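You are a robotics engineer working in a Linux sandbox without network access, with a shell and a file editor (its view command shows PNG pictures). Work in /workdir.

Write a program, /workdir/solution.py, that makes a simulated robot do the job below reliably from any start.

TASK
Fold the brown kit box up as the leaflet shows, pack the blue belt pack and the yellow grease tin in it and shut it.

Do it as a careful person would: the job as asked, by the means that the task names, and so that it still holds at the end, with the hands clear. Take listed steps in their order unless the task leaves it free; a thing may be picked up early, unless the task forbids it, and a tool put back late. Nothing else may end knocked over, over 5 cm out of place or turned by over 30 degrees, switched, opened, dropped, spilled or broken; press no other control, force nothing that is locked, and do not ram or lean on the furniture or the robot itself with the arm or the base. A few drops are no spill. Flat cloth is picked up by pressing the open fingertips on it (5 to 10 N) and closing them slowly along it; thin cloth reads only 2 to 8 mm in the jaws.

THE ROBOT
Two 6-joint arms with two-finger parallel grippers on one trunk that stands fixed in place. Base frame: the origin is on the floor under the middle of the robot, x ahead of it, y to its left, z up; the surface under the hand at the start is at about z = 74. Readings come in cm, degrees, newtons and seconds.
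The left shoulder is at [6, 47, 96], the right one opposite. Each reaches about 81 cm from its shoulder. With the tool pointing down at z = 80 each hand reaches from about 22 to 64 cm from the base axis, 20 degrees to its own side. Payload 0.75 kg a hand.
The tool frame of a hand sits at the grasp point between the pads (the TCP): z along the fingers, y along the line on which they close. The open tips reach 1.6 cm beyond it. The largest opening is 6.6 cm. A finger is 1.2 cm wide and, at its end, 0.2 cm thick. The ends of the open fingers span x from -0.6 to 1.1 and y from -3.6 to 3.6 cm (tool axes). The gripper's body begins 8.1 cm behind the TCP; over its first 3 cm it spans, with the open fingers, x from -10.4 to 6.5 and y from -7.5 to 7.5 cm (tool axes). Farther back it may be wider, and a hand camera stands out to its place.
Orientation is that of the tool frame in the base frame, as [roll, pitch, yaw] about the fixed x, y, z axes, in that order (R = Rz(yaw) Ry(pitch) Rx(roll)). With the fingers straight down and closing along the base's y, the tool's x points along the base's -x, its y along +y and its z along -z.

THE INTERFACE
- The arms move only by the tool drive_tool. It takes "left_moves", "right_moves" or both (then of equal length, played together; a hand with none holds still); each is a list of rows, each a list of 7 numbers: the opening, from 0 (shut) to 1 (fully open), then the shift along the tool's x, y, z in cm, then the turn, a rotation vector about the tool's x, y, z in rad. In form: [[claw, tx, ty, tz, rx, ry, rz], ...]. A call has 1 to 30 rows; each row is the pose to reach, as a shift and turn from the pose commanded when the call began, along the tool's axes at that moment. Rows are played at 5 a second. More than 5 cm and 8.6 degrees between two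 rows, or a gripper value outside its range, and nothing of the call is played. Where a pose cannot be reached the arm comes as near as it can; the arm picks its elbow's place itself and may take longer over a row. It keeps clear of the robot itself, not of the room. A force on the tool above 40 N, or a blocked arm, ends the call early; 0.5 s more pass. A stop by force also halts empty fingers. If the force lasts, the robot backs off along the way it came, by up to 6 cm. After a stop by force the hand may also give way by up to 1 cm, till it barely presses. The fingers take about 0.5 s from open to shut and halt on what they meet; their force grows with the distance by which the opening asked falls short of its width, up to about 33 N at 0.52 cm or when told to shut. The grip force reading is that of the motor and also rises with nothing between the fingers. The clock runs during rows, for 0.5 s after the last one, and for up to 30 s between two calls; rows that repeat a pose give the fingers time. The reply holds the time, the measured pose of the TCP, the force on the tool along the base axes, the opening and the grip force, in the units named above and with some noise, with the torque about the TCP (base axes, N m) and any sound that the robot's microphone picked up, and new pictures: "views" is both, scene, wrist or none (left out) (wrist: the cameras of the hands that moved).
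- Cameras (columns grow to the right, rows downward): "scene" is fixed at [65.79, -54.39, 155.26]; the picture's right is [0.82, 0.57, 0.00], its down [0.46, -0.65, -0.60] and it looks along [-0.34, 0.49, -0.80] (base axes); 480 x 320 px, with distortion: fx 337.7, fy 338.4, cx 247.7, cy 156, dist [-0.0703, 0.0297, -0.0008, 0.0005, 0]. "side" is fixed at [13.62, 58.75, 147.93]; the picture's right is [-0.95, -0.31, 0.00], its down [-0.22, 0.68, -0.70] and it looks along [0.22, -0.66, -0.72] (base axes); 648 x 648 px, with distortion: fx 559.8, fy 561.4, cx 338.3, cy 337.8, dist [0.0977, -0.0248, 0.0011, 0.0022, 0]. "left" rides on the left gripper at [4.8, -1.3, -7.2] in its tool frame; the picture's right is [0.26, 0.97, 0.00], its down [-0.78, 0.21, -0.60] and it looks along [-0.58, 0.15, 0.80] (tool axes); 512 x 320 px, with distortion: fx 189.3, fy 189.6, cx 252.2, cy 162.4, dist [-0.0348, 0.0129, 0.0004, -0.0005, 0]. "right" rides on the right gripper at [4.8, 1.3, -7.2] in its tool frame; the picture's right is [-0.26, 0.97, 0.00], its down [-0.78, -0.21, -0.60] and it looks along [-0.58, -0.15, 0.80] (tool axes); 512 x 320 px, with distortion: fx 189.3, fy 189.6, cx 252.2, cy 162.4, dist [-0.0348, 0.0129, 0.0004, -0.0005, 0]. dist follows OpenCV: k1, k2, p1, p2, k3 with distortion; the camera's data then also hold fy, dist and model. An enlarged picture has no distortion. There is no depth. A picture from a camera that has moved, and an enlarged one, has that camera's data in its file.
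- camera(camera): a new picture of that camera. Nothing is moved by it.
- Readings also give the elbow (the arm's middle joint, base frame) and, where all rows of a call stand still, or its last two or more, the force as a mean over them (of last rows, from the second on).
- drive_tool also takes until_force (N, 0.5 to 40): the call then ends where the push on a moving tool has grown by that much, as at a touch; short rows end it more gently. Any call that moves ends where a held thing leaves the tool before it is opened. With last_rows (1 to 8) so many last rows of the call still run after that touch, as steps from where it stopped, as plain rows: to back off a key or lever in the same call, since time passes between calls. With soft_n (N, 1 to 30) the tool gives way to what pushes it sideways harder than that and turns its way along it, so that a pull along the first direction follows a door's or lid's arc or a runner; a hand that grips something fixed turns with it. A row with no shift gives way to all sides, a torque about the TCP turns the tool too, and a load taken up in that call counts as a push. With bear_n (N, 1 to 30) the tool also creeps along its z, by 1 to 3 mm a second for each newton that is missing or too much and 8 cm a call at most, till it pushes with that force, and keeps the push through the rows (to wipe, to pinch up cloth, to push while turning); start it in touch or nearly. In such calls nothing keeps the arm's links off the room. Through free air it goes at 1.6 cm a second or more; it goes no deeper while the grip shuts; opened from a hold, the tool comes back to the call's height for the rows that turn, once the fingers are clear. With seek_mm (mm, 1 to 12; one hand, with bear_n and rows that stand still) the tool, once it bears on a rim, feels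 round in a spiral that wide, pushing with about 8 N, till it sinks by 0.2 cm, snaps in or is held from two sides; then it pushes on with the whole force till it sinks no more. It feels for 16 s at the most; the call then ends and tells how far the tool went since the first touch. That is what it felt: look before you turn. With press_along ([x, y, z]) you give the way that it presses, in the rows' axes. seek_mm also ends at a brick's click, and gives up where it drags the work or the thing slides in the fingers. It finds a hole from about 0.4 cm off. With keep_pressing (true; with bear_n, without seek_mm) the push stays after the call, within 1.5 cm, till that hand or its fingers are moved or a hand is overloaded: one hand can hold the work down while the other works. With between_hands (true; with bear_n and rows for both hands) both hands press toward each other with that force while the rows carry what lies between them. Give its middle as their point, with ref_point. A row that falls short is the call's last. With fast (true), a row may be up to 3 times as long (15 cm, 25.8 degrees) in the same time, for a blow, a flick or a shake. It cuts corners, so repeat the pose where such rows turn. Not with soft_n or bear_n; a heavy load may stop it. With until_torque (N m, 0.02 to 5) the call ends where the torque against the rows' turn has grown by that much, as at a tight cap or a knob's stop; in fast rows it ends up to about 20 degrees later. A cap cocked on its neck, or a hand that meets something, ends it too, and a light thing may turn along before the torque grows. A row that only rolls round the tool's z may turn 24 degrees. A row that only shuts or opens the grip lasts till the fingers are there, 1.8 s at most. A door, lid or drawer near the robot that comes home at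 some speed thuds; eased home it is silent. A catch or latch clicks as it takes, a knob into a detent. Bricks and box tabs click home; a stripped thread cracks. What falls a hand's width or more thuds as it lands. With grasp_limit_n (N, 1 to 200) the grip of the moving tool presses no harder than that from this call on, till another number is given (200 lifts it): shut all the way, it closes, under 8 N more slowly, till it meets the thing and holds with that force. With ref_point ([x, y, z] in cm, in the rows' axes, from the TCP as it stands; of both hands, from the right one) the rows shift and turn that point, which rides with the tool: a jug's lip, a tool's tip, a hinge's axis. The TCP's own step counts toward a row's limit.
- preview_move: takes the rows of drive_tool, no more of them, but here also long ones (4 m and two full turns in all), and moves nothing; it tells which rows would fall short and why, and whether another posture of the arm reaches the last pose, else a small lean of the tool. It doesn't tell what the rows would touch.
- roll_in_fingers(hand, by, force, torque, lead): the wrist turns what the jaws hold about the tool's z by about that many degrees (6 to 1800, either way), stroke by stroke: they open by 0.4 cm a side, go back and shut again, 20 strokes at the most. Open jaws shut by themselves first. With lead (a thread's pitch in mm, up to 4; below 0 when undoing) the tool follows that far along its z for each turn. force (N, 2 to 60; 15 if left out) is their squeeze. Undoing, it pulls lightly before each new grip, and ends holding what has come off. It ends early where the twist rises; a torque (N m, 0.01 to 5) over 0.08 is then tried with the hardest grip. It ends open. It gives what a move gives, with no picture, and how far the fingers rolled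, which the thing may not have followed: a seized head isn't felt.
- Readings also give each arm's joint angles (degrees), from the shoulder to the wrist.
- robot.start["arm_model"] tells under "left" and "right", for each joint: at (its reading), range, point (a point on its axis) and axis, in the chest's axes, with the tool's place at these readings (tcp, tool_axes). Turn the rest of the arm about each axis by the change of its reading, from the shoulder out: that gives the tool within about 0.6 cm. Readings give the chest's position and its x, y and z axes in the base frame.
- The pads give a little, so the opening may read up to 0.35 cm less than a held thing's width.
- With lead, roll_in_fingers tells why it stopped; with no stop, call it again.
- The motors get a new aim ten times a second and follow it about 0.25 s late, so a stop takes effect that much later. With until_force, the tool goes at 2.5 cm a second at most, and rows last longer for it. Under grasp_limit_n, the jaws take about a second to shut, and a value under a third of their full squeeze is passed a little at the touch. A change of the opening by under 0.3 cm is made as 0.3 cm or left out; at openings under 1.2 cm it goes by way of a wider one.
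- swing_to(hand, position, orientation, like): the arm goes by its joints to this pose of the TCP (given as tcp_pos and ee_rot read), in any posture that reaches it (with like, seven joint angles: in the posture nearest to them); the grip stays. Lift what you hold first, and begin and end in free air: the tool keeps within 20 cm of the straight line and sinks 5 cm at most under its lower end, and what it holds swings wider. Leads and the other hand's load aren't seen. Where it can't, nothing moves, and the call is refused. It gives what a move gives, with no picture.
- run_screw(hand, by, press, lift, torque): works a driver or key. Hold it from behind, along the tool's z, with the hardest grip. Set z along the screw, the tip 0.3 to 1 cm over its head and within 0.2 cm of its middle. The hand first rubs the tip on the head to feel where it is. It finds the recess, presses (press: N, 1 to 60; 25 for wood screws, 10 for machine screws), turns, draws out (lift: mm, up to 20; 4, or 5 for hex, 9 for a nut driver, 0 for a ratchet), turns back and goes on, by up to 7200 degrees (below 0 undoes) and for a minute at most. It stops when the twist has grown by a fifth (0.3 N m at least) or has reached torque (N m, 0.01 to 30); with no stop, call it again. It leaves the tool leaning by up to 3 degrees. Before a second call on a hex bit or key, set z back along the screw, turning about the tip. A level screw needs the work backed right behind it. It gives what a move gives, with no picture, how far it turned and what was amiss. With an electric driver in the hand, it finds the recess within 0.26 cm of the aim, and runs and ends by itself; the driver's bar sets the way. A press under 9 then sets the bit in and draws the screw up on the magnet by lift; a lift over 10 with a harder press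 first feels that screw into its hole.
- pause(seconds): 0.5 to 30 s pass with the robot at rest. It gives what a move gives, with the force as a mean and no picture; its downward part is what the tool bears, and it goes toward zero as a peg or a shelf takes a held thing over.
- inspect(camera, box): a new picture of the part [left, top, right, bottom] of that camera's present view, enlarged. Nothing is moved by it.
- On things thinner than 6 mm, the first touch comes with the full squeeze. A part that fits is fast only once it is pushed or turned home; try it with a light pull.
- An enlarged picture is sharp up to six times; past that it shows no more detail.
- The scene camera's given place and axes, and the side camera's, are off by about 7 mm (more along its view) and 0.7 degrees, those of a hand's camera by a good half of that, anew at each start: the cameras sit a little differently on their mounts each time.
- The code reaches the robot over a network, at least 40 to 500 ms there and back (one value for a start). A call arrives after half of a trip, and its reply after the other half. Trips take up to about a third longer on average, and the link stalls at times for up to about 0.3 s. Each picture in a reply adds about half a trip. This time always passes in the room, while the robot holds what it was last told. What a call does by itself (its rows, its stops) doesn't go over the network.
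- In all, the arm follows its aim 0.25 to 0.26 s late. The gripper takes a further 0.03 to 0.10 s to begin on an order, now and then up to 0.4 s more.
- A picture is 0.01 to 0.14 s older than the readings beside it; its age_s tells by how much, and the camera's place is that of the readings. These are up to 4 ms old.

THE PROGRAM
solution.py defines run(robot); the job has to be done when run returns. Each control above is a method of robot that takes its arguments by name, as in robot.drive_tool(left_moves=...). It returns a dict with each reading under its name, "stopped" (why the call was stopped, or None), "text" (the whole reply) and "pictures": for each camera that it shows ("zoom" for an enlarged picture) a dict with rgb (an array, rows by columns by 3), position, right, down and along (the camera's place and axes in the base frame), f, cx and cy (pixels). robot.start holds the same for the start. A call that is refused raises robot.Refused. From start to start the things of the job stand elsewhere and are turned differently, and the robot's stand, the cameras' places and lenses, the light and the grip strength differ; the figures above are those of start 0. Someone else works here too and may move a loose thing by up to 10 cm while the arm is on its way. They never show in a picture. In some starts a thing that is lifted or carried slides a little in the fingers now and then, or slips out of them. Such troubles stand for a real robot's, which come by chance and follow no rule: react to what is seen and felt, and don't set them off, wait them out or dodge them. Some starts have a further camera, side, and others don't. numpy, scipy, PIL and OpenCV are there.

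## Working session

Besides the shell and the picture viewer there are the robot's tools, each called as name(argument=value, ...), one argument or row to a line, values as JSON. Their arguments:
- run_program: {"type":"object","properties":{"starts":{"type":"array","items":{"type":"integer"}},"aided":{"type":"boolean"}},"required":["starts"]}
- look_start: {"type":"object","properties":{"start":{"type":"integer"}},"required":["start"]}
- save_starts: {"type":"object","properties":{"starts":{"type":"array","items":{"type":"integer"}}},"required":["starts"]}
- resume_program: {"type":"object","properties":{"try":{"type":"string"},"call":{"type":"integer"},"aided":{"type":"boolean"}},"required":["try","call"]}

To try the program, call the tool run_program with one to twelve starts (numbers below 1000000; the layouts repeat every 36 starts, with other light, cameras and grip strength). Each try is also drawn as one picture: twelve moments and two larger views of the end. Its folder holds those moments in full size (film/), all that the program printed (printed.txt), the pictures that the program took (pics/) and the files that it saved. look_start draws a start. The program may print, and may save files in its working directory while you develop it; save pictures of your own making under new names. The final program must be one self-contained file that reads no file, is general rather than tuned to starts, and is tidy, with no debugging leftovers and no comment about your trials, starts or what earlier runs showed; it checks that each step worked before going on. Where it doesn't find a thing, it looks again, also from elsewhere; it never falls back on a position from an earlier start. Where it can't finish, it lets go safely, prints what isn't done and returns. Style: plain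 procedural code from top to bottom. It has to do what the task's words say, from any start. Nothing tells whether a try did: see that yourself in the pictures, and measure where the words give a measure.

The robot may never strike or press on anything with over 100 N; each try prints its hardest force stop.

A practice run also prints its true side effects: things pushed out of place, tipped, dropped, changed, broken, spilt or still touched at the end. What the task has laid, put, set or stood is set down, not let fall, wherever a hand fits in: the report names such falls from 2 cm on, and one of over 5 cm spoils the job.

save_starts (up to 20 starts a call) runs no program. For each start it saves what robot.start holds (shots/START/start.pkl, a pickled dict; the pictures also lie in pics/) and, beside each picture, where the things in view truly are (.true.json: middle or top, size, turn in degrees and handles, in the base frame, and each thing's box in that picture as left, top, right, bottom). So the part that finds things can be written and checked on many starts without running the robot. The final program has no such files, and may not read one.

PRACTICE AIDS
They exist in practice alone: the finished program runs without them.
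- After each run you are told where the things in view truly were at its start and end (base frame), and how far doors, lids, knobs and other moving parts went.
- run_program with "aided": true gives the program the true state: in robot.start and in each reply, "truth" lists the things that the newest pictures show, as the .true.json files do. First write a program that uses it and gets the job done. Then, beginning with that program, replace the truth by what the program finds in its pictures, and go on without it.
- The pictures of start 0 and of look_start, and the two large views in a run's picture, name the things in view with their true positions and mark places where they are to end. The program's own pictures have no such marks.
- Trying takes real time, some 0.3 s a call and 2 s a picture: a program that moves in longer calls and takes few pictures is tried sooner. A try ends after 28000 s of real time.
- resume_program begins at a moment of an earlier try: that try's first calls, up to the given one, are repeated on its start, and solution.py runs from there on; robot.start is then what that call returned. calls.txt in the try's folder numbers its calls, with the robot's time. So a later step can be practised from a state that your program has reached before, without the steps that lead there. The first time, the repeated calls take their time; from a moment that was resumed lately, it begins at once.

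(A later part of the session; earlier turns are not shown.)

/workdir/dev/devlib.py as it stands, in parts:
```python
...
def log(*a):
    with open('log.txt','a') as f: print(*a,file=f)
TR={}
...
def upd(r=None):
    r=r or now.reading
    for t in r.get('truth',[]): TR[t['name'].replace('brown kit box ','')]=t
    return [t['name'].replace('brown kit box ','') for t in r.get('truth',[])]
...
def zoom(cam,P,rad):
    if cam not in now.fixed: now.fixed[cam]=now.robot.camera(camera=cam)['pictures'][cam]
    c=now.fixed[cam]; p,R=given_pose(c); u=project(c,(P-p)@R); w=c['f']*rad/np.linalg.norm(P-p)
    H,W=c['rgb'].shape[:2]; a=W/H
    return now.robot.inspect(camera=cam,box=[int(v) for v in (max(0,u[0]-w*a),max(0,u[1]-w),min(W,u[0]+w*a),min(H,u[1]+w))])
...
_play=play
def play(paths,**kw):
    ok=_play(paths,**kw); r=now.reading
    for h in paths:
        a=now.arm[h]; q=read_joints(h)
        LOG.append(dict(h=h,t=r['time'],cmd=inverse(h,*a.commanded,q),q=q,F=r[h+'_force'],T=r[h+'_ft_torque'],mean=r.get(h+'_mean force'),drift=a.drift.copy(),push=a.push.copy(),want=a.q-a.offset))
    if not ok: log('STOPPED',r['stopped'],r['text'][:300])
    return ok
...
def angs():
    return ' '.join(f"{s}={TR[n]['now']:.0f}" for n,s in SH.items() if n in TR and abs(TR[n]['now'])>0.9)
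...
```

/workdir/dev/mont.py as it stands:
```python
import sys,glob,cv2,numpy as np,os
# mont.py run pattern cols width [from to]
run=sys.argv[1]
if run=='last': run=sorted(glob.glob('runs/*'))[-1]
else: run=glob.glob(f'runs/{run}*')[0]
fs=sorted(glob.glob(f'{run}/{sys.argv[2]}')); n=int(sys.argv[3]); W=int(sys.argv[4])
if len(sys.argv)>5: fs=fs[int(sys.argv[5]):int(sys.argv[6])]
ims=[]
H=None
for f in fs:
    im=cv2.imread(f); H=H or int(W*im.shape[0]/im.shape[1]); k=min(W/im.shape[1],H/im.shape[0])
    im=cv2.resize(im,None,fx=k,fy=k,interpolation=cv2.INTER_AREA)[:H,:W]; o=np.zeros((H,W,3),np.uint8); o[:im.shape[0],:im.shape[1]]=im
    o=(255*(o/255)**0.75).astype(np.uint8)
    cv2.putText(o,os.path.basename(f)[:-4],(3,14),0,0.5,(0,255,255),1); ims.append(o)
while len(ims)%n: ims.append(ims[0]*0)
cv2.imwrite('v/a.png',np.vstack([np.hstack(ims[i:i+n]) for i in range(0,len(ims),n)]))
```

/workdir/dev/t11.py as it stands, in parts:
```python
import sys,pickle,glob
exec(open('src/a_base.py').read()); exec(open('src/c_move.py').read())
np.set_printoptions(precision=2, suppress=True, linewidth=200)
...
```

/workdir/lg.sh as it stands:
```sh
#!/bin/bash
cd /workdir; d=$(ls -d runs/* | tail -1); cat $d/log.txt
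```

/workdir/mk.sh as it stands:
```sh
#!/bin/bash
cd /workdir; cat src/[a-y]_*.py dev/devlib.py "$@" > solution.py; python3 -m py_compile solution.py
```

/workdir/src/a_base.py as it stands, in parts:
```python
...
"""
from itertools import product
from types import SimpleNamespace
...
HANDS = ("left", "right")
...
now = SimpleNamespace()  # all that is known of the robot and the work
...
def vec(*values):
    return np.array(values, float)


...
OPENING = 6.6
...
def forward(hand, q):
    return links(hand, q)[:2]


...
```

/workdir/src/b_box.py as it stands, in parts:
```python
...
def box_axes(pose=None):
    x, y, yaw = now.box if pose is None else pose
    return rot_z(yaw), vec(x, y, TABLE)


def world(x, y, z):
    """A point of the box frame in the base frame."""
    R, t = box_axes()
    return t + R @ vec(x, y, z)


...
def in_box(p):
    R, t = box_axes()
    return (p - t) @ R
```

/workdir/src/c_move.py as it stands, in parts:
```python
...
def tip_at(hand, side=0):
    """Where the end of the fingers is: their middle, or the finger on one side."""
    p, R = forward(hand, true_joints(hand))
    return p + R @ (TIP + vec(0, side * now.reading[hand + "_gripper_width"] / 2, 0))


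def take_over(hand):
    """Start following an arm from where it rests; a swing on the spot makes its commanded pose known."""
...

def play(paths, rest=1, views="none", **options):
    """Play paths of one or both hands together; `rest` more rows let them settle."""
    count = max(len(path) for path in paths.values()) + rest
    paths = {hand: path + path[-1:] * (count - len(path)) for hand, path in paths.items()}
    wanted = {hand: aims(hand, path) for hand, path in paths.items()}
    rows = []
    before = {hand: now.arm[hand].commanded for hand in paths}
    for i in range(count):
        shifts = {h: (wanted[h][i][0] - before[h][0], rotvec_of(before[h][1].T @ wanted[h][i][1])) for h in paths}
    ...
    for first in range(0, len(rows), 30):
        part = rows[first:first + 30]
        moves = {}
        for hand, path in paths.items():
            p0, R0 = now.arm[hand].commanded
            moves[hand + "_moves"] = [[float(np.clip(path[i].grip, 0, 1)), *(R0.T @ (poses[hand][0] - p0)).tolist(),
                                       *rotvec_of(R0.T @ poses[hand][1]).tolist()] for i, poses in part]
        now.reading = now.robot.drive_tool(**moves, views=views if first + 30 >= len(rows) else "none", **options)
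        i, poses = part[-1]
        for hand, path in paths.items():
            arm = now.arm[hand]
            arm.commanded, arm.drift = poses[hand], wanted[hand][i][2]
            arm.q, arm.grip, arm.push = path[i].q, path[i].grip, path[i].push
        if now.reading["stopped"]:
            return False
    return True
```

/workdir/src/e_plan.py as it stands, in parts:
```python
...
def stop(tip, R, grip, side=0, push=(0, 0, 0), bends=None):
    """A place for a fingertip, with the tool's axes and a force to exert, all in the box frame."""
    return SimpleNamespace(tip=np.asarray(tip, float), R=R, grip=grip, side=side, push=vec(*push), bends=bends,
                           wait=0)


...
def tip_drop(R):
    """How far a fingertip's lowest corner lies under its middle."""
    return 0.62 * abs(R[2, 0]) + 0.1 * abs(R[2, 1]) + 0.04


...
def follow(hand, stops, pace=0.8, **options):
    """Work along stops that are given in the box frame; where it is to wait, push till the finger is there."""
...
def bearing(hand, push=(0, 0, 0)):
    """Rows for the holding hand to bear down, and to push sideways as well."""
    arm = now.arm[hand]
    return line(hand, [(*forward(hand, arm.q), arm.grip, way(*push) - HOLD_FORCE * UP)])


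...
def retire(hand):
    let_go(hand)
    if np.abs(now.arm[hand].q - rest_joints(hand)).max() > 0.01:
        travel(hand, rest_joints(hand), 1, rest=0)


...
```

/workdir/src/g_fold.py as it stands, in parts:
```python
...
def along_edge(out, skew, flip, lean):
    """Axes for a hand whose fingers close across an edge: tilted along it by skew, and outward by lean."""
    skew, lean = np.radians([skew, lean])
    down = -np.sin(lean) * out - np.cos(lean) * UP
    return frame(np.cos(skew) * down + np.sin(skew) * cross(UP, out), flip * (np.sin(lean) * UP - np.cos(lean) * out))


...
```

resume_program(
  try="030_start25",
  call=129,
  aided=true,
)

```text
start 25: the program ran to its end; ended at 403 s after 39 calls; force stops 0; side effects: none; picture: runs/031_start25/film.png
truly, at the start (base frame, cm): brown kit box middle [39.1, 0.1, 74.1], turned 5.0 degrees; blue belt pack middle [40.2, -23.3, 75.0], turned -13.0 degrees; brown kit box inside top [39.1, 0.2, 74.3], turned 5.0 degrees; yellow grease tin middle [42.7, -32.7, 75.0], turned 32.0 degrees; brown kit box back wall middle [38.2, 10.3, 74.1], turned to -0.0 degrees (shut 90.0, open 0.0); brown kit box left side middle [27.4, -1.0, 74.1], turned to 0.0 degrees (shut 90.0, open 0.0); brown kit box left back ear middle [26.4, 9.2, 74.1], turned to 0.0 degrees (shut 90.0, open 0.0); brown kit box front wall middle [40.1, -10.2, 74.1], turned to -0.0 degrees (shut 90.0, open 0.0); brown kit box lid middle [37.3, 20.1, 74.1], turned to 0.0 degrees (shut 90.0, open 0.0); brown kit box right side middle [50.9, 1.2, 74.1], turned to 0.0 degrees (shut 90.0, open 0.0); brown kit box right back ear middle [49.9, 11.4, 74.1], turned to 0.0 degrees (shut 90.0, open 0.0); brown kit box left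 front ear middle [28.3, -11.2, 74.1], turned to -0.0 degrees (shut 90.0, open 0.0); brown kit box left lid wing middle [26.5, 19.4, 74.1], turned to 0.0 degrees (shut 90.0, open 0.0); brown kit box wall top middle [40.4, -13.2, 74.1], turned to -0.0 degrees (shut 90.0, open 0.0); brown kit box inner wall middle [40.6, -16.1, 74.1], turned to -0.0 degrees (shut 90.0, open 0.0); brown kit box right lid wing middle [47.9, 21.4, 74.1], turned to 0.0 degrees (shut 90.0, open 0.0)
truly, at the end (base frame, cm): brown kit box middle [40.5, 1.2, 74.1], turned 4.0 degrees; blue belt pack middle [40.2, -23.3, 75.0], turned -13.0 degrees; brown kit box inside top [40.5, 1.4, 74.3], turned 4.0 degrees; yellow grease tin middle [42.7, -32.7, 75.0], turned 32.0 degrees; brown kit box lid flap middle [38.6, 30.6, 74.2], turned to 0.2 degrees (shut 90.0, open 0.0); brown kit box left lid wing middle [28.5, 21.0, 74.2], turned to 0.1 degrees (shut 90.0, open 0.0); brown kit box lid middle [39.2, 21.3, 74.2], turned to -0.6 degrees (shut 90.0, open 0.0); brown kit box right lid wing middle [49.9, 22.3, 74.2], turned to 0.1 degrees (shut 90.0, open 0.0); brown kit box wall top middle [41.2, -9.7, 78.6], turned to 51.2 degrees (shut 90.0, open 0.0); brown kit box left back ear middle [33.6, 8.4, 77.0], turned to 83.9 degrees (shut 90.0, open 0.0); brown kit box back wall middle [39.8, 11.5, 74.2], turned to 0.4 degrees (shut 90.0, open 0.0); brown kit box inner wall middle [41.0, -7.5, 80.3], turned to 45.8 degrees (shut 90.0, open 0.0); brown kit box left front ear middle [34.6, -6.8, 77.0], turned to 84.7 degrees (shut 90.0, open 0.0); brown kit box front wall middle [41.1, -8.1, 76.2], turned to 50.3 degrees (shut 90.0, open 0.0); brown kit box right back ear middle [46.5, 9.2, 77.1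], turned to 84.4 degrees (shut 90.0, open 0.0); brown kit box right front ear middle [47.4, -6.0, 77.0], turned to 83.0 degrees (shut 90.0, open 0.0)
truly, parts that move: brown kit box back wall turns from 90 (shut) to 0 (open) degrees: -0 at the start, -0.4 to 3.9 on the way, 0.4 at the end; brown kit box left side turns from 90 (shut) to 0 (open) degrees: 0 at the start, 0 to 152.8 on the way, 86.9 at the end; brown kit box left back ear turns from 90 (shut) to 0 (open) degrees: 0 at the start, -50.2 to 150.8 on the way, 83.9 at the end; brown kit box front wall turns from 90 (shut) to 0 (open) degrees: -0 at the start, -0 to 91.4 on the way, 50.3 at the end; brown kit box lid turns from 90 (shut) to 0 (open) degrees: 0 at the start, -0.6 to 0 on the way, -0.6 at the end; brown kit box right side turns from 90 (shut) to 0 (open) degrees: 0 at the start, 0 to 148.5 on the way, 84.9 at the end; brown kit box right back ear turns from 90 (shut) to 0 (open) degrees: 0 at the start, -33.4 to 149.1 on the way, 84.4 at the end; brown kit box left front ear turns from 90 (shut) to 0 (open) degrees: -0 at the start, -50.3 to 149.1 on the way, 84.7 at the end
```

```bash
cd /workdir; ./lg.sh | cut -c1-190; python3 dev/mont.py last 'pics/*zoom.png' 2 640
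```

```text
[40.3   1.3   0.06]
plan right cost 0.26 gap 5.4 first [  0.   -17.96   0.35] z [ 0.    0.12 -0.99] x [-1.  0.  0.] hold [0.   6.   0.51] [-0.05 -0.34 -0.94]
   prise 0 [ 0.01 -5.3  -0.01] 0.0 LS=83 RS=78 LF=84 RF=79 LB=84 RB=85 FW=2 WT=70 IW=5
   prise 16 [ 0.   -4.89  1.41] -0.21 LS=83 RS=78 LF=84 RF=79 LB=84 RB=85 FW=17 WT=67 IW=4
   prise 36 [ 0.01 -4.02  3.07] -0.24 LS=83 RS=78 LF=84 RF=79 LB=84 RB=85 FW=37 WT=55 IW=4
   prise 72 [-0.   -1.55  4.9 ] -0.16 LS=82 RS=78 LF=86 RF=84 LB=84 RB=85 FW=71 WT=51 IW=4
  T prised [40.4, 1.2, 74.1] 3.0 0 LS=82 RS=78 LF=84 RF=80 LB=84 RB=84 FW=32 WT=51 IW=4
MARK 365.6
plan right cost -0.03 gap 4.0 first [  0.   -15.5    1.09] z [ 0.    0.47 -0.88] x [-1.  0.  0.] hold [0.   6.   0.51] [-0.05 -0.34 -0.94]
  0 want [  0.   -15.5    1.09] off [0.04 0.04 0.07] w 0.0 [] LS=82 RS=78 LF=84 RF=80 LB=84 RB=84 FW=32 WT=51 IW=4
  1 want [  0.   -12.5    1.29] off [ 0.05 -0.01  0.04] w 0.0 [] LS=82 RS=78 LF=84 RF=80 LB=84 RB=84 FW=32 WT=51 IW=4
  2 want [  0.   -10.8    2.69] off [0.02 0.23 0.35] w 0.0 [] LS=82 RS=78 LF=84 RF=80 LB=84 RB=84 FW=55 WT=51 IW=4
  3 want [ 0.   -9.    3.89] off [0.03 0.24 0.32] w 0.0 [] LS=82 RS=77 LF=87 RF=86 LB=84 RB=84 FW=75 WT=51 IW=4 BW=1
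  4 want [ 0.   -8.    5.49] off [-0.01  0.02 -0.26] w 0.0 [] LS=82 RS=77 LF=88 RF=88 LB=84 RB=84 FW=82 WT=50 IW=4 BW=4
  5 want [ 0.   -8.    6.89] off [-0.11  0.44  0.17] w 0.0 [] LS=82 RS=77 LF=87 RF=85 LB=84 RB=84 FW=75 WT=52 IW=4
  6 want [ 0.   -7.    7.88] off [-0.24  0.53  0.39] w 5.44 [] LS=82 RS=77 LF=85 RF=83 LB=84 RB=84 FW=67 WT=64 IW=5
  7 want [ 0.   -5.4   8.08] off [-0.06  0.12 -0.01] w 5.44 [] LS=82 RS=77 LF=86 RF=85 LB=84 RB=84 FW=72 WT=67 IW=5
  8 want [ 0.   -3.9   7.28] off [-0.04  0.15  0.03] w 5.44 [] LS=82 RS=79 LF=92 RF=99 LB=84 RB=84 FW=82 WT=69 IW=7
  9 want [ 0.   -3.2   5.88] off [0.02 0.34 0.4 ] w 5.18 [] LS=85 RS=83 LF=105 RF=113 LB=84 RB=84 FW=91 WT=71 IW=9
  10 want [ 0.   -3.5   4.06] off [0.07 0.43 1.25] w 4.64 [] LS=85 RS=86 LF=104 RF=112 LB=84 RB=84 FW=91 WT=60 IW=37
  11 want [ 0.   -4.3   2.64] off [0.19 0.77 1.96] w 3.97 [] LS=86 RS=88 LF=101 RF=106 LB=84 RB=84 FW=91 WT=33 IW=78
  12 want [ 0.   -5.6   1.84] off [0.53 0.05 0.86] w 2.14 [] LS=89 RS=89 LF=90 RF=90 LB=84 RB=84 FW=88 WT=86 IW=71
  13 want [ 0.   -6.9   1.54] off [0.53 0.8  1.19] w 1.54 [] LS=89 RS=89 LF=90 RF=90 LB=84 RB=84 FW=89 WT=82 IW=85
  14 want [ 0.   -7.1   1.54] off [0.54 0.98 1.19] w 1.5 [] LS=89 RS=89 LF=90 RF=90 LB=84 RB=84 FW=89 WT=81 IW=86
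  15 want [ 0.   -6.3   1.54] off [0.49 0.58 1.19] w 2.24 [] LS=89 RS=89 LF=90 RF=90 LB=84 RB=84 FW=88 WT=79 IW=81
  16 want [ 0.   -6.3   7.04] off [ 0.09 -0.01 -0.13] w 2.27 [] LS=87 RS=85 LF=86 RF=85 LB=84 RB=84 FW=57 WT=54 IW=47
  T done [40.5, 1.2, 74.1] 4.0 0 LS=87 RS=85 LF=86 RF=85 LB=84 RB=84 FW=57 WT=54 IW=47
```

View /workdir/v/a.png

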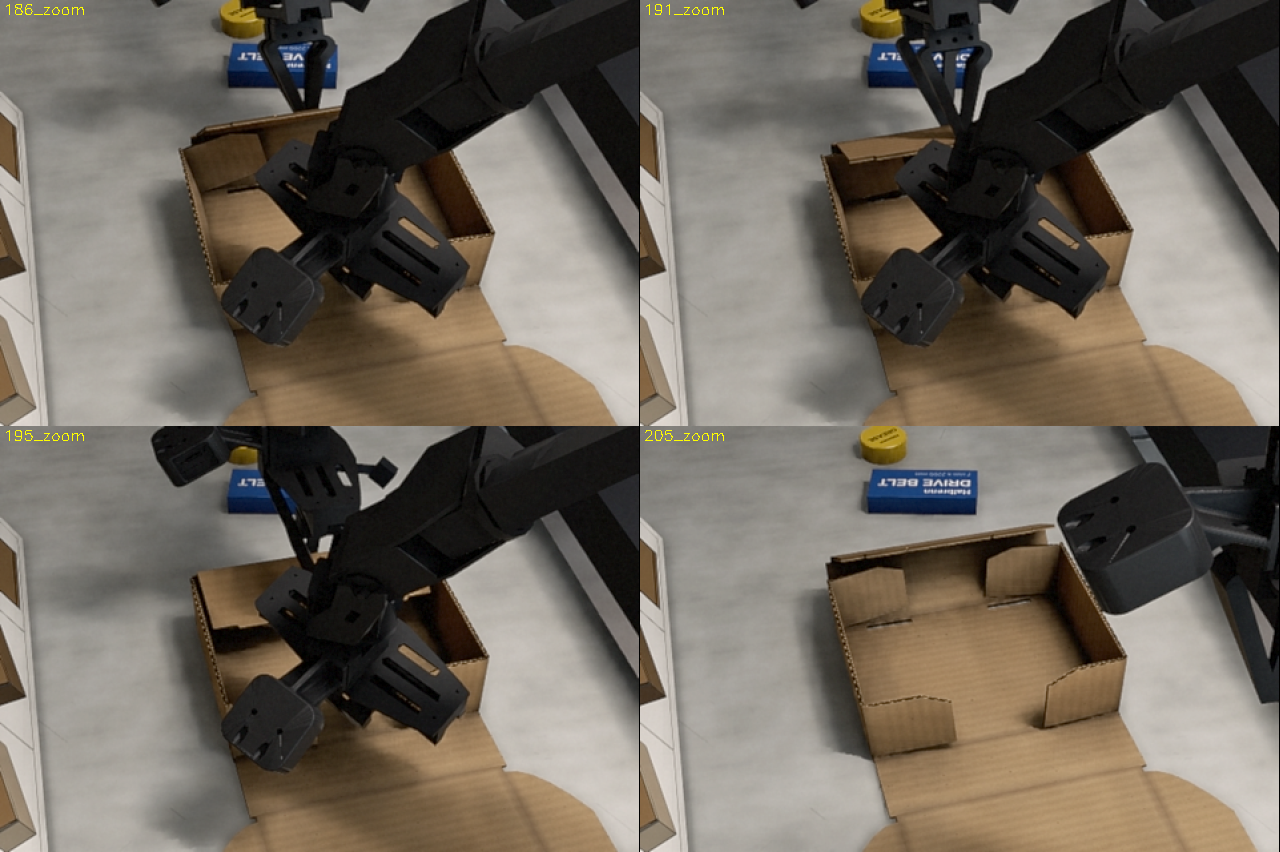

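```bash
cd /workdir; cat runs/031_start25/calls.txt | tail -28; cat runs/031_start25/printed.txt | head
```

```text
141 363.0 s drive_tool
142 365.6 s drive_tool
143 369.1 s drive_tool
144 369.9 s drive_tool
145 371.6 s drive_tool
146 373.0 s drive_tool
147 374.4 s drive_tool
148 375.8 s drive_tool
149 375.8 s camera
150 375.9 s inspect
151 377.1 s drive_tool
152 378.3 s drive_tool
153 379.5 s drive_tool
154 380.6 s drive_tool
155 380.7 s inspect
156 381.9 s drive_tool
157 383.3 s drive_tool
158 385.4 s drive_tool
159 385.4 s inspect
160 386.5 s drive_tool
161 387.4 s drive_tool
162 388.2 s drive_tool
163 390.5 s drive_tool
164 393.6 s drive_tool
165 395.6 s drive_tool
166 399.0 s drive_tool
167 402.6 s drive_tool
168 402.7 s inspect
```

```bash
cd /workdir; cat > dev/e22.py <<'E'
INIT={'left side':89,'right side':89,'left front ear':90,'right front ear':90,'left back ear':84,'right back ear':85,'wall top':86,'inner wall':71,'front wall':88}
def exp():
    out=vec(0,-1,0)
    R0=box_axes()[0].T@forward('right',now.arm['right'].q)[1]
    flip=1 if R0[1,1]>0 else -1
    def at(y,z,lean,width,push=(0,0)):
        R=along_edge(out,0,flip,lean)
        return stop((0,y,z+tip_drop(R)),R,width/OPENING,flip,(0,*push))
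    play({'left':bearing('left')})
    st=[at(-5.0,2.0,0,2.9),at(-5.0,0.6,0,2.9,(0,-1)),at(-5.7,0.6,0,2.2),at(-6.3,0.6,0,1.6),at(-6.6,0.6,0,1.2),at(-6.8,0.6,0,1.0),at(-7.3,0.6,0,0.0),at(-7.3,0.6,0,0.0),at(-6.3,0.6,0,2.2),at(-6.3,7,0,2.2)]
    for s in st:
        follow('right',[s],0.6,rest=2); upd()
        log('want',s.tip,'off',in_box(tip_at('right',s.side))-s.tip,'w',now.reading['right_gripper_width'],now.reading['right_grip_force'],[l for l in now.reading['text'].split('\n') if 'click' in l or 'sound' in l or 'hear' in l],angs())
    log(list(now.reading.keys()))
    for k in HANDS: retire(k)
    zoom('scene',world(0,0,3),16)
E
./mk.sh dev/e22.py
```

```text
(no output)
```

resume_program(
  try="031_start25",
  call=160,
  aided=true,
)

```text
start 25: the program crashed; ended at 395 s after 6 calls; force stops 0; side effects: kit box is still touched; kit box front is still touched; kit box inner is still touched; picture: runs/032_start25/film.png
truly, at the start (base frame, cm): brown kit box middle [39.1, 0.1, 74.1], turned 5.0 degrees; blue belt pack middle [40.2, -23.3, 75.0], turned -13.0 degrees; brown kit box inside top [39.1, 0.2, 74.3], turned 5.0 degrees; yellow grease tin middle [42.7, -32.7, 75.0], turned 32.0 degrees; brown kit box back wall middle [38.2, 10.3, 74.1], turned to -0.0 degrees (shut 90.0, open 0.0); brown kit box left side middle [27.4, -1.0, 74.1], turned to 0.0 degrees (shut 90.0, open 0.0); brown kit box left back ear middle [26.4, 9.2, 74.1], turned to 0.0 degrees (shut 90.0, open 0.0); brown kit box front wall middle [40.1, -10.2, 74.1], turned to -0.0 degrees (shut 90.0, open 0.0); brown kit box lid middle [37.3, 20.1, 74.1], turned to 0.0 degrees (shut 90.0, open 0.0); brown kit box right side middle [50.9, 1.2, 74.1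], turned to 0.0 degrees (shut 90.0, open 0.0); brown kit box right back ear middle [49.9, 11.4, 74.1], turned to 0.0 degrees (shut 90.0, open 0.0); brown kit box left front ear middle [28.3, -11.2, 74.1], turned to -0.0 degrees (shut 90.0, open 0.0); brown kit box left lid wing middle [26.5, 19.4, 74.1], turned to 0.0 degrees (shut 90.0, open 0.0); brown kit box wall top middle [40.4, -13.2, 74.1], turned to -0.0 degrees (shut 90.0, open 0.0); brown kit box inner wall middle [40.6, -16.1, 74.1], turned to -0.0 degrees (shut 90.0, open 0.0); brown kit box right lid wing middle [47.9, 21.4, 74.1], turned to 0.0 degrees (shut 90.0, open 0.0)
truly, at the end (base frame, cm): brown kit box middle [40.5, 1.2, 74.1], turned 4.0 degrees; blue belt pack middle [40.2, -23.3, 75.0], turned -13.0 degrees; brown kit box inside top [40.5, 1.4, 74.3], turned 4.0 degrees; yellow grease tin middle [42.7, -32.7, 75.0], turned 32.0 degrees; brown kit box inner wall middle [40.9, -5.1, 77.1], turned to 82.1 degrees (shut 90.0, open 0.0); brown kit box front wall middle [41.0, -6.5, 76.8], turned to 88.7 degrees (shut 90.0, open 0.0); brown kit box wall top middle [41.0, -6.2, 79.5], turned to 82.3 degrees (shut 90.0, open 0.0); brown kit box back wall middle [39.8, 11.5, 74.2], turned to 0.1 degrees (shut 90.0, open 0.0); brown kit box right front ear middle [47.2, -5.7, 76.9], turned to 89.5 degrees (shut 90.0, open 0.0); brown kit box right back ear middle [46.3, 9.2, 76.9], turned to 84.4 degrees (shut 90.0, open 0.0); brown kit box left front ear middle [34.7, -6.5, 76.9], turned to 89.5 degrees (shut 90.0, open 0.0); brown kit box left back ear middle [33.7, 8.4, 76.9], turned to 83.9 degrees (shut 90.0, open 0.0); brown kit box right side middle [49.7, 1.8, 76.8], turned to 88.9 degrees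 (shut 90.0, open 0.0); brown kit box left side middle [31.3, 0.6, 76.8], turned to 89.0 degrees (shut 90.0, open 0.0); brown kit box lid middle [39.2, 21.3, 74.2], turned to -0.1 degrees (shut 90.0, open 0.0); brown kit box right lid wing middle [49.9, 22.3, 74.2], turned to 0.1 degrees (shut 90.0, open 0.0)
truly, parts that move: brown kit box back wall turns from 90 (shut) to 0 (open) degrees: -0 at the start, -0 to 3.9 on the way, 0.1 at the end; brown kit box left side turns from 90 (shut) to 0 (open) degrees: 0 at the start, 0 to 89 on the way, 89 at the end; brown kit box left back ear turns from 90 (shut) to 0 (open) degrees: 0 at the start, 0 to 84 on the way, 83.9 at the end; brown kit box front wall turns from 90 (shut) to 0 (open) degrees: -0 at the start, -0 to 91.4 on the way, 88.7 at the end; brown kit box lid turns from 90 (shut) to 0 (open) degrees: 0 at the start, -0.3 to 0 on the way, -0.1 at the end; brown kit box right side turns from 90 (shut) to 0 (open) degrees: 0 at the start, 0 to 89 on the way, 88.9 at the end; brown kit box right back ear turns from 90 (shut) to 0 (open) degrees: 0 at the start, 0 to 84.6 on the way, 84.4 at the end; brown kit box left front ear turns from 90 (shut) to 0 (open) degrees: -0 at the start, -0 to 105 on the way, 89.5 at the end
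Traceback (most recent call last):
  File "solution.py", line 972, in run
    try: exp()
         ~~~^^
  File "solution.py", line 992, in exp
    follow('right',[s],0.6,rest=2); upd()
    ~~~~~~^^^^^^^^^^^^^^^^^^^^^^^^
  File "solution.py", line 650, in follow
    go(path, **options)
    ~~^^^^^^^^^^^^^^^^^
  File "solution.py", line 635, in go
    raise Trouble("the %s hand was stopped: %s" % (hand, now.reading["stopped"]))
<run_path>.Trouble: the right hand was stopped: stopped in row 3 (right hand): the held thing left the tool; the commanded pose is now the measured one
```

```bash
cd /workdir; ./lg.sh | cut -c1-250; python3 dev/mont.py last 'pics/*zoom.png' 2 640
```

```text
[40.5   1.2   0.06]
want [ 0.   -5.    2.04] off [0.36 0.17 0.53] w 2.94 0.5 [] LS=89 RS=89 LF=89 RF=89 LB=84 RB=84 FW=88 WT=82 IW=65
want [ 0.   -5.    0.64] off [0.15 0.34 0.32] w 3.04 0.5 [] LS=89 RS=89 LF=90 RF=90 LB=84 RB=84 FW=88 WT=87 IW=69
STOPPED stopped in row 3 (right hand): the held thing left the tool; the commanded pose is now the measured one time: 395.1
left_tcp_pos: [40.55, 8.07, 76.35]
left_ee_rot: [-163.4, -15.6, -143.0]
left_force: [-2.2, 1.1, 2.9]
left_mean force: [1.5, -2.21, 13.23]
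left_ft_torque: [-0.03, -0.03, 0.06]
left_gripper_width: 0.0
left_grip_force: 23.5
left_joint angles: [41.6, 41.8, 0.0, 89.0, 29.5, 39.1, 59.3]
left_eTraceback (most recent call last):
  File "/workdir/dev/mont.py", line 16, in <module>
    cv2.imwrite('v/a.png',np.vstack([np.hstack(ims[i:i+n]) for i in range(0,len(ims),n)]))
                          ~~~~~~~~~^^^^^^^^^^^^^^^^^^^^^^^^^^^^^^^^^^^^^^^^^^^^^^^^^^^^^^
    return _nx.concatenate(arrs, 0, dtype=dtype, casting=casting)
           ~~~~~~~~~~~~~~~^^^^^^^^^^^^^^^^^^^^^^^^^^^^^^^^^^^^^^^
ValueError: need at least one array to concatenate
```

```bash
cd /workdir; tail -7 runs/032_start25/calls.txt; python3 - <<'E'
p='src/c_move.py'; s=open(p).read()
a=s.index('        i, poses = part[-1]'); b=s.index('    return True')
s=s[:a]+'''        if now.reading["stopped"]:
            why = now.reading["stopped"]
            for hand in paths:
                take_over(hand)
            if "left the tool" in why and not carrying:  # card that slides between the fingers counts as held
                i = part[min(int(re.search(r"\\d+", why).group()), len(part)) - 1][0]
                return play({hand: path[i:] for hand, path in paths.items()}, 0, views, **options)
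            now.reading["stopped"] = why
            return False
        i, poses = part[-1]
        for hand, path in paths.items():
            arm = now.arm[hand]
            arm.commanded, arm.drift = poses[hand], wanted[hand][i][2]
            arm.q, arm.grip, arm.push = path[i].q, path[i].grip, path[i].push
'''+s[b:]
s=s.replace('def play(paths, rest=1, views="none", **options):','def play(paths, rest=1, views="none", carrying=False, **options):')
open(p,'w').write(s)
p='src/a_base.py'; s=open(p).read()
s=s.replace("from itertools import product","import re\nfrom itertools import product")
open(p,'w').write(s)
p='dev/devlib.py'; s=open(p).read()
s=s.replace("def play(paths,**kw):\n    ok=_play(paths,**kw)","def play(paths,*a,**kw):\n    if a: log('   (resumed after slip stop)')\n    ok=_play(paths,*a,**kw)")
open(p,'w').write(s)
E
./mk.sh dev/e22.py
```

```text
160 386.5 s drive_tool
161 387.3 s swing_to
162 388.1 s swing_to
163 389.9 s drive_tool
164 391.2 s drive_tool
165 393.3 s drive_tool
166 395.1 s drive_tool
```

resume_program(
  try="031_start25",
  call=160,
  aided=true,
)

```text
start 25: the program ran to its end; ended at 414 s after 17 calls; force stops 0; side effects: none; picture: runs/033_start25/film.png
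truly, at the start (base frame, cm): brown kit box middle [39.1, 0.1, 74.1], turned 5.0 degrees; blue belt pack middle [40.2, -23.3, 75.0], turned -13.0 degrees; brown kit box inside top [39.1, 0.2, 74.3], turned 5.0 degrees; yellow grease tin middle [42.7, -32.7, 75.0], turned 32.0 degrees; brown kit box back wall middle [38.2, 10.3, 74.1], turned to -0.0 degrees (shut 90.0, open 0.0); brown kit box left side middle [27.4, -1.0, 74.1], turned to 0.0 degrees (shut 90.0, open 0.0); brown kit box left back ear middle [26.4, 9.2, 74.1], turned to 0.0 degrees (shut 90.0, open 0.0); brown kit box front wall middle [40.1, -10.2, 74.1], turned to -0.0 degrees (shut 90.0, open 0.0); brown kit box lid middle [37.3, 20.1, 74.1], turned to 0.0 degrees (shut 90.0, open 0.0); brown kit box right side middle [50.9, 1.2, 74.1], turned to 0.0 degrees (shut 90.0, open 0.0); brown kit box right back ear middle [49.9, 11.4, 74.1], turned to 0.0 degrees (shut 90.0, open 0.0); brown kit box left front ear middle [28.3, -11.2, 74.1], turned to -0.0 degrees (shut 90.0, open 0.0); brown kit box left lid wing middle [26.5, 19.4, 74.1], turned to 0.0 degrees (shut 90.0, open 0.0); brown kit box wall top middle [40.4, -13.2, 74.1], turned to -0.0 degrees (shut 90.0, open 0.0); brown kit box inner wall middle [40.6, -16.1, 74.1], turned to -0.0 degrees (shut 90.0, open 0.0); brown kit box right lid wing middle [47.9, 21.4, 74.1], turned to 0.0 degrees (shut 90.0, open 0.0)
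truly, at the end (base frame, cm): brown kit box middle [40.3, 1.4, 74.1], turned 4.0 degrees; blue belt pack middle [40.2, -23.3, 75.0], turned -13.0 degrees; brown kit box inside top [40.3, 1.6, 74.3], turned 4.0 degrees; yellow grease tin middle [42.7, -32.7, 75.0], turned 32.0 degrees; brown kit box lid flap middle [38.4, 30.9, 74.2], turned to 0.2 degrees (shut 90.0, open 0.0); brown kit box left lid wing middle [28.3, 21.2, 74.2], turned to 0.1 degrees (shut 90.0, open 0.0); brown kit box lid middle [39.0, 21.5, 74.1], turned to -0.0 degrees (shut 90.0, open 0.0); brown kit box right lid wing middle [49.7, 22.5, 74.2], turned to 0.1 degrees (shut 90.0, open 0.0); brown kit box wall top middle [41.0, -9.5, 78.6], turned to 49.7 degrees (shut 90.0, open 0.0); brown kit box left back ear middle [33.5, 8.7, 76.9], turned to 83.9 degrees (shut 90.0, open 0.0); brown kit box back wall middle [39.6, 11.7, 74.1], turned to 0.0 degrees (shut 90.0, open 0.0); brown kit box inner wall middle [40.8, -6.9, 79.6], turned to 63.7 degrees (shut 90.0, open 0.0); brown kit box left front ear middle [34.4, -6.5, 76.9], turned to 85.0 degrees (shut 90.0, open 0.0); brown kit box right back ear middle [46.3, 9.4, 77.0], turned to 84.4 degrees (shut 90.0, open 0.0); brown kit box front wall middle [40.9, -7.9, 76.2], turned to 51.0 degrees (shut 90.0, open 0.0); brown kit box right front ear middle [47.2, -5.8, 77.0], turned to 83.4 degrees (shut 90.0, open 0.0)
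truly, parts that move: brown kit box back wall turns from 90 (shut) to 0 (open) degrees: -0 at the start, -0 to 0.3 on the way, 0 at the end; brown kit box left side turns from 90 (shut) to 0 (open) degrees: 0 at the start, 0 to 89.2 on the way, 87.2 at the end; brown kit box left back ear turns from 90 (shut) to 0 (open) degrees: 0 at the start, 0 to 83.9 on the way, 83.9 at the end; brown kit box front wall turns from 90 (shut) to 0 (open) degrees: -0 at the start, -0 to 51 on the way, 51 at the end; brown kit box lid turns from 90 (shut) to 0 (open) degrees: 0 at the start, -0.3 to 0 on the way, -0 at the end; brown kit box right side turns from 90 (shut) to 0 (open) degrees: 0 at the start, 0 to 89.2 on the way, 85.2 at the end; brown kit box right back ear turns from 90 (shut) to 0 (open) degrees: 0 at the start, 0 to 84.4 on the way, 84.4 at the end; brown kit box left front ear turns from 90 (shut) to 0 (open) degrees: -0 at the start, -0 to 89.6 on the way, 85 at the end
```

```bash
cd /workdir; ./lg.sh | cut -c1-450; python3 dev/mont.py last 'pics/*zoom.png' 2 640
```

```text
[40.5   1.2   0.06]
want [ 0.   -5.    2.04] off [0.28 0.29 0.42] w 3.04 0.9 [] LS=89 RS=89 LF=90 RF=89 LB=84 RB=84 FW=88 WT=82 IW=65
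want [ 0.   -5.    0.64] off [0.32 0.1  0.53] w 2.78 1.5 [] LS=89 RS=89 LF=90 RF=90 LB=84 RB=84 FW=88 WT=88 IW=70
want [ 0.   -5.7   0.64] off [0.3  0.29 0.45] w 2.21 4.8 [] LS=89 RS=89 LF=90 RF=90 LB=84 RB=84 FW=88 WT=87 IW=77
want [ 0.   -6.3   0.64] off [0.32 0.44 0.5 ] w 1.76 7.5 [] LS=89 RS=89 LF=90 RF=90 LB=84 RB=84 FW=88 WT=77 IW=92
want [ 0.   -6.6   0.64] off [0.31 0.39 0.55] w 1.34 9.3 [] LS=89 RS=89 LF=90 RF=90 LB=84 RB=84 FW=88 WT=71 IW=103
want [ 0.   -6.8   0.64] off [0.28 0.35 0.55] w 1.12 5.8 [] LS=89 RS=89 LF=90 RF=90 LB=84 RB=84 FW=88 WT=70 IW=107
want [ 0.   -7.3   0.64] off [0.28 0.59 0.53] w 0.83 30.4 [] LS=89 RS=89 LF=90 RF=90 LB=84 RB=84 FW=88 WT=70 IW=110
want [ 0.   -7.3   0.64] off [0.26 0.58 0.55] w 0.83 30.1 [] LS=89 RS=89 LF=90 RF=90 LB=84 RB=84 FW=88 WT=70 IW=110
want [ 0.   -6.3   0.64] off [0.24 0.26 0.52] w 2.24 0.0 [] LS=89 RS=89 LF=90 RF=90 LB=84 RB=84 FW=88 WT=70 IW=109
want [ 0.   -6.3   7.04] off [0.09 0.16 0.01] w 2.24 0.0 [] LS=89 RS=89 LF=90 RF=90 LB=84 RB=84 FW=88 WT=70 IW=109
['stopped', 'text', 'time', 'left_tcp_pos', 'left_ee_rot', 'left_force', 'left_mean force', 'left_ft_torque', 'left_gripper_width', 'left_grip_force', 'left_joint angles', 'left_elbow', 'right_tcp_pos', 'right_ee_rot', 'right_force', 'right_mean force', 'right_ft_torque', 'right_gripper_width', 'right_grip_force', 'right_joint angles', 'right_elbow', "right joints allow a turn about the tool's z of", 'chest position', 'chest axes', 'truth', 'pict
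```

```bash
cd /workdir; cat > dev/e22.py <<'E'
INIT={'left side':89,'right side':89,'left front ear':90,'right front ear':90,'left back ear':84,'right back ear':85,'wall top':86,'inner wall':71,'front wall':88}
def exp():
    out=vec(0,-1,0)
    R0=box_axes()[0].T@forward('right',now.arm['right'].q)[1]
    flip=1 if R0[1,1]>0 else -1
    def at(y,z,lean,width,push=(0,0)):
        R=along_edge(out,0,flip,lean)
        return stop((0,y,z+tip_drop(R)),R,width/OPENING,flip,(0,*push))
    play({'left':bearing('left')})
    st=[at(-5.0,2.0,0,2.9),at(-5.0,1.2,0,2.9,(0,-2)),at(-6.3,1.1,0,1.6,(0,-2)),at(-6.8,1.1,0,0.95,(0,-2)),at(-6.8,1.1,0,0.95,(0,-8)),at(-6.8,1.1,0,0.95,(0,-14)),at(-6.8,1.1,0,0.95,(0,-20)),at(-6.3,1.1,0,2.2),at(-5.0,2.0,0,2.9)]
    st+=[at(-6.8,1.4,-8,1.6,(-3,0)),at(-6.8,1.4,-8,1.6,(-10,-4)),at(-6.8,1.4,-8,1.6,(-10,-10)),at(-6.8,1.4,-8,1.6,(-10,-16)),at(-6.3,1.1,0,2.2),at(-5.0,2.0,0,2.9)]
    for s in st:
        follow('right',[s],0.6,rest=2); n=upd()
        log('want',s.tip,s.push,'off',in_box(tip_at('right',s.side))-s.tip,'w',now.reading['right_gripper_width'],now.reading['right_grip_force'],[l for l in now.reading['text'].split('\n') if 'click' in l or 'sound' in l or 'hear' in l],[TR[k]['now'] if k in n else None for k in ('front wall','wall top','inner wall')],TR['brown kit box']['centre'])
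    follow('right',[at(-6.3,7,0,2.2)])
    for k in HANDS: retire(k)
    zoom('scene',world(0,0,3),16)
E
./mk.sh dev/e22.py
```

```text
(no output)
```

resume_program(
  try="031_start25",
  call=160,
  aided=true,
)

```text
start 25: the program ran to its end; ended at 424 s after 23 calls; force stops 0; side effects: none; picture: runs/034_start25/film.png
truly, at the start (base frame, cm): brown kit box middle [39.1, 0.1, 74.1], turned 5.0 degrees; blue belt pack middle [40.2, -23.3, 75.0], turned -13.0 degrees; brown kit box inside top [39.1, 0.2, 74.3], turned 5.0 degrees; yellow grease tin middle [42.7, -32.7, 75.0], turned 32.0 degrees; brown kit box back wall middle [38.2, 10.3, 74.1], turned to -0.0 degrees (shut 90.0, open 0.0); brown kit box left side middle [27.4, -1.0, 74.1], turned to 0.0 degrees (shut 90.0, open 0.0); brown kit box left back ear middle [26.4, 9.2, 74.1], turned to 0.0 degrees (shut 90.0, open 0.0); brown kit box front wall middle [40.1, -10.2, 74.1], turned to -0.0 degrees (shut 90.0, open 0.0); brown kit box lid middle [37.3, 20.1, 74.1], turned to 0.0 degrees (shut 90.0, open 0.0); brown kit box right side middle [50.9, 1.2, 74.1], turned to 0.0 degrees (shut 90.0, open 0.0); brown kit box right back ear middle [49.9, 11.4, 74.1], turned to 0.0 degrees (shut 90.0, open 0.0); brown kit box left front ear middle [28.3, -11.2, 74.1], turned to -0.0 degrees (shut 90.0, open 0.0); brown kit box left lid wing middle [26.5, 19.4, 74.1], turned to 0.0 degrees (shut 90.0, open 0.0); brown kit box wall top middle [40.4, -13.2, 74.1], turned to -0.0 degrees (shut 90.0, open 0.0); brown kit box inner wall middle [40.6, -16.1, 74.1], turned to -0.0 degrees (shut 90.0, open 0.0); brown kit box right lid wing middle [47.9, 21.4, 74.1], turned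 to 0.0 degrees (shut 90.0, open 0.0)
truly, at the end (base frame, cm): brown kit box middle [40.0, 1.1, 74.1], turned 3.0 degrees; blue belt pack middle [40.2, -23.3, 75.0], turned -13.0 degrees; brown kit box inside top [39.9, 1.3, 74.3], turned 3.0 degrees; yellow grease tin middle [42.7, -32.7, 75.0], turned 32.0 degrees; brown kit box lid flap middle [38.3, 30.6, 74.2], turned to 0.2 degrees (shut 90.0, open 0.0); brown kit box left lid wing middle [28.1, 21.0, 74.2], turned to 0.1 degrees (shut 90.0, open 0.0); brown kit box lid middle [38.8, 21.2, 74.1], turned to -0.0 degrees (shut 90.0, open 0.0); brown kit box right lid wing middle [49.5, 22.1, 74.2], turned to 0.1 degrees (shut 90.0, open 0.0); brown kit box wall top middle [40.6, -9.8, 78.6], turned to 49.9 degrees (shut 90.0, open 0.0); brown kit box left back ear middle [33.2, 8.4, 76.9], turned to 83.8 degrees (shut 90.0, open 0.0); brown kit box back wall middle [39.4, 11.4, 74.1], turned to 0.0 degrees (shut 90.0, open 0.0); brown kit box inner wall middle [40.4, -7.2, 79.6], turned to 63.7 degrees (shut 90.0, open 0.0); brown kit box left front ear middle [34.0, -6.8, 76.9], turned to 85.0 degrees (shut 90.0, open 0.0); brown kit box front wall middle [40.5, -8.2, 76.2], turned to 50.9 degrees (shut 90.0, open 0.0); brown kit box right back ear middle [46.0, 9.1, 77.0], turned to 84.4 degrees (shut 90.0, open 0.0); brown kit box right front ear middle [46.8, -6.2, 77.0], turned to 83.4 degrees (shut 90.0, open 0.0)
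truly, parts that move: brown kit box back wall turns from 90 (shut) to 0 (open) degrees: -0 at the start, -0 to 0.3 on the way, 0 at the end; brown kit box left side turns from 90 (shut) to 0 (open) degrees: 0 at the start, 0 to 89.1 on the way, 87.2 at the end; brown kit box left back ear turns from 90 (shut) to 0 (open) degrees: 0 at the start, 0 to 83.9 on the way, 83.8 at the end; brown kit box front wall turns from 90 (shut) to 0 (open) degrees: -0 at the start, -0 to 50.9 on the way, 50.9 at the end; brown kit box lid turns from 90 (shut) to 0 (open) degrees: 0 at the start, -0.3 to 0 on the way, -0 at the end; brown kit box right side turns from 90 (shut) to 0 (open) degrees: 0 at the start, 0 to 89 on the way, 85.2 at the end; brown kit box right back ear turns from 90 (shut) to 0 (open) degrees: 0 at the start, 0 to 84.4 on the way, 84.4 at the end; brown kit box left front ear turns from 90 (shut) to 0 (open) degrees: -0 at the start, -0 to 89.8 on the way, 85 at the end
```

```bash
cd /workdir; ./lg.sh | cut -c1-250
```

```text
[40.5   1.2   0.06]
want [ 0.   -5.    2.04] [0. 0. 0.] off [ 0.33 -0.09  0.41] w 2.62 2.3 [] [None, 83.3, 68.3] [40.5, 1.2, 74.1]
want [ 0.   -5.    1.24] [ 0.  0. -2.] off [0.31 0.05 0.43] w 2.75 1.8 [] [None, 86.8, 68.5] [40.5, 1.2, 74.1]
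want [ 0.   -6.3   1.14] [ 0.  0. -2.] off [0.34 0.51 0.55] w 1.82 12.6 [] [None, 82.7, 83.5] [40.5, 1.3, 74.1]
want [ 0.   -6.8   1.14] [ 0.  0. -2.] off [0.32 0.69 0.6 ] w 1.44 23.9 [] [None, 74.6, 96.4] [40.5, 1.3, 74.1]
want [ 0.   -6.8   1.14] [ 0.  0. -8.] off [0.32 0.39 0.58] w 1.18 12.0 [] [None, 70.0, 105.3] [40.5, 1.3, 74.1]
want [ 0.   -6.8   1.14] [  0.   0. -14.] off [0.31 0.35 0.58] w 1.15 11.1 [] [None, 69.9, 105.6] [40.5, 1.2, 74.1]
want [ 0.   -6.8   1.14] [  0.   0. -20.] off [0.32 0.34 0.57] w 1.15 11.4 [] [None, 69.9, 105.8] [40.5, 1.2, 74.1]
want [ 0.   -6.3   1.14] [0. 0. 0.] off [-0.44 -0.02 -0.41] w 2.14 0.2 [] [None, 69.8, 106.0] [40.5, 1.2, 74.1]
want [ 0.   -5.    2.04] [0. 0. 0.] off [0.08 0.03 0.12] w 2.85 0.0 [] [None, 69.8, 106.0] [40.5, 1.2, 74.1]
want [ 0.   -6.8   1.45] [ 0. -3.  0.] off [0.34 0.33 0.44] w 1.66 1.6 [] [None, 69.8, 106.0] [40.5, 1.2, 74.1]
want [ 0.   -6.8   1.45] [  0. -10.  -4.] off [0.31 0.32 0.39] w 1.73 3.1 [] [None, 69.9, 106.0] [40.5, 1.2, 74.1]
want [ 0.   -6.8   1.45] [  0. -10. -10.] off [ 0.14  0.27 -0.04] w 1.76 4.4 [] [None, 69.9, 106.1] [40.4, 1.2, 74.1]
want [ 0.   -6.8   1.45] [  0. -10. -16.] off [-0.32  0.03 -1.12] w 1.73 3.7 [] [None, 69.8, 107.0] [40.3, 1.0, 74.1]
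want [ 0.   -6.3   1.14] [0. 0. 0.] off [-0.1  -0.03 -0.06] w 2.05 0.1 [] [None, 69.8, 107.3] [40.1, 0.8, 74.1]
want [ 0.   -5.    2.04] [0. 0. 0.] off [ 0.06 -0.24 -0.11] w 2.72 0.7 [] [None, 69.8, 107.3] [40.1, 0.9, 74.1]
```

```bash
cd /workdir; cat > dev/e22.py <<'E'
INIT={'left side':89,'right side':89,'left front ear':90,'right front ear':90,'left back ear':84,'right back ear':85,'wall top':86,'inner wall':71,'front wall':88}
def exp():
    out=vec(0,-1,0)
    R0=box_axes()[0].T@forward('right',now.arm['right'].q)[1]
    flip=1 if R0[1,1]>0 else -1
    def at(y,z,lean,width,push=(0,0)):
        R=along_edge(out,0,flip,lean)
        return stop((0,y,z+tip_drop(R)),R,width/OPENING,flip,(0,*push))
    play({'left':bearing('left')})
    st=[at(-5.0,2.0,0,2.9),at(-5.0,0.6,0,2.9,(0,-2)),at(-6.3,0.6,0,1.6,(0,-2)),at(-6.9,0.6,0,0.9,(-2,-2)),at(-7.3,0.6,0,0,(-2,-2)),at(-6.3,0.6,0,2.2),at(-6.3,6.5,0,2.2),at(-7.0,6.5,0,0),at(-7.0,5.7,0,0,(0,-5)),at(-7.0,5.7,0,0,(0,-12)),at(-7.0,5.7,0,0,(0,-20)),at(-7.0,5.7,0,0,(0,-28)),at(-7.0,6.5,0,0)]
    for i,s in enumerate(st):
        follow('right',[s],1.0,rest=1); n=upd()
        log('want',s.tip,s.push,'off',in_box(tip_at('right',s.side))-s.tip,'w',now.reading['right_gripper_width'],now.reading['right_grip_force'],[l for l in now.reading['text'].split('\n') if 'click' in l or 'sound' in l or 'hear' in l],[TR[k]['now'] if k in n else None for k in ('front wall','wall top','inner wall')],TR['brown kit box']['centre'])
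        if i in(4,6,12): zoom('scene',world(4,-7,2),6); robot_cam('left')
    for k in HANDS: retire(k)
    zoom('scene',world(0,0,3),16)
def robot_cam(h):
    now.robot.inspect(camera=h,box=[0,0,512,320])
E
./mk.sh dev/e22.py
```

```text
(no output)
```

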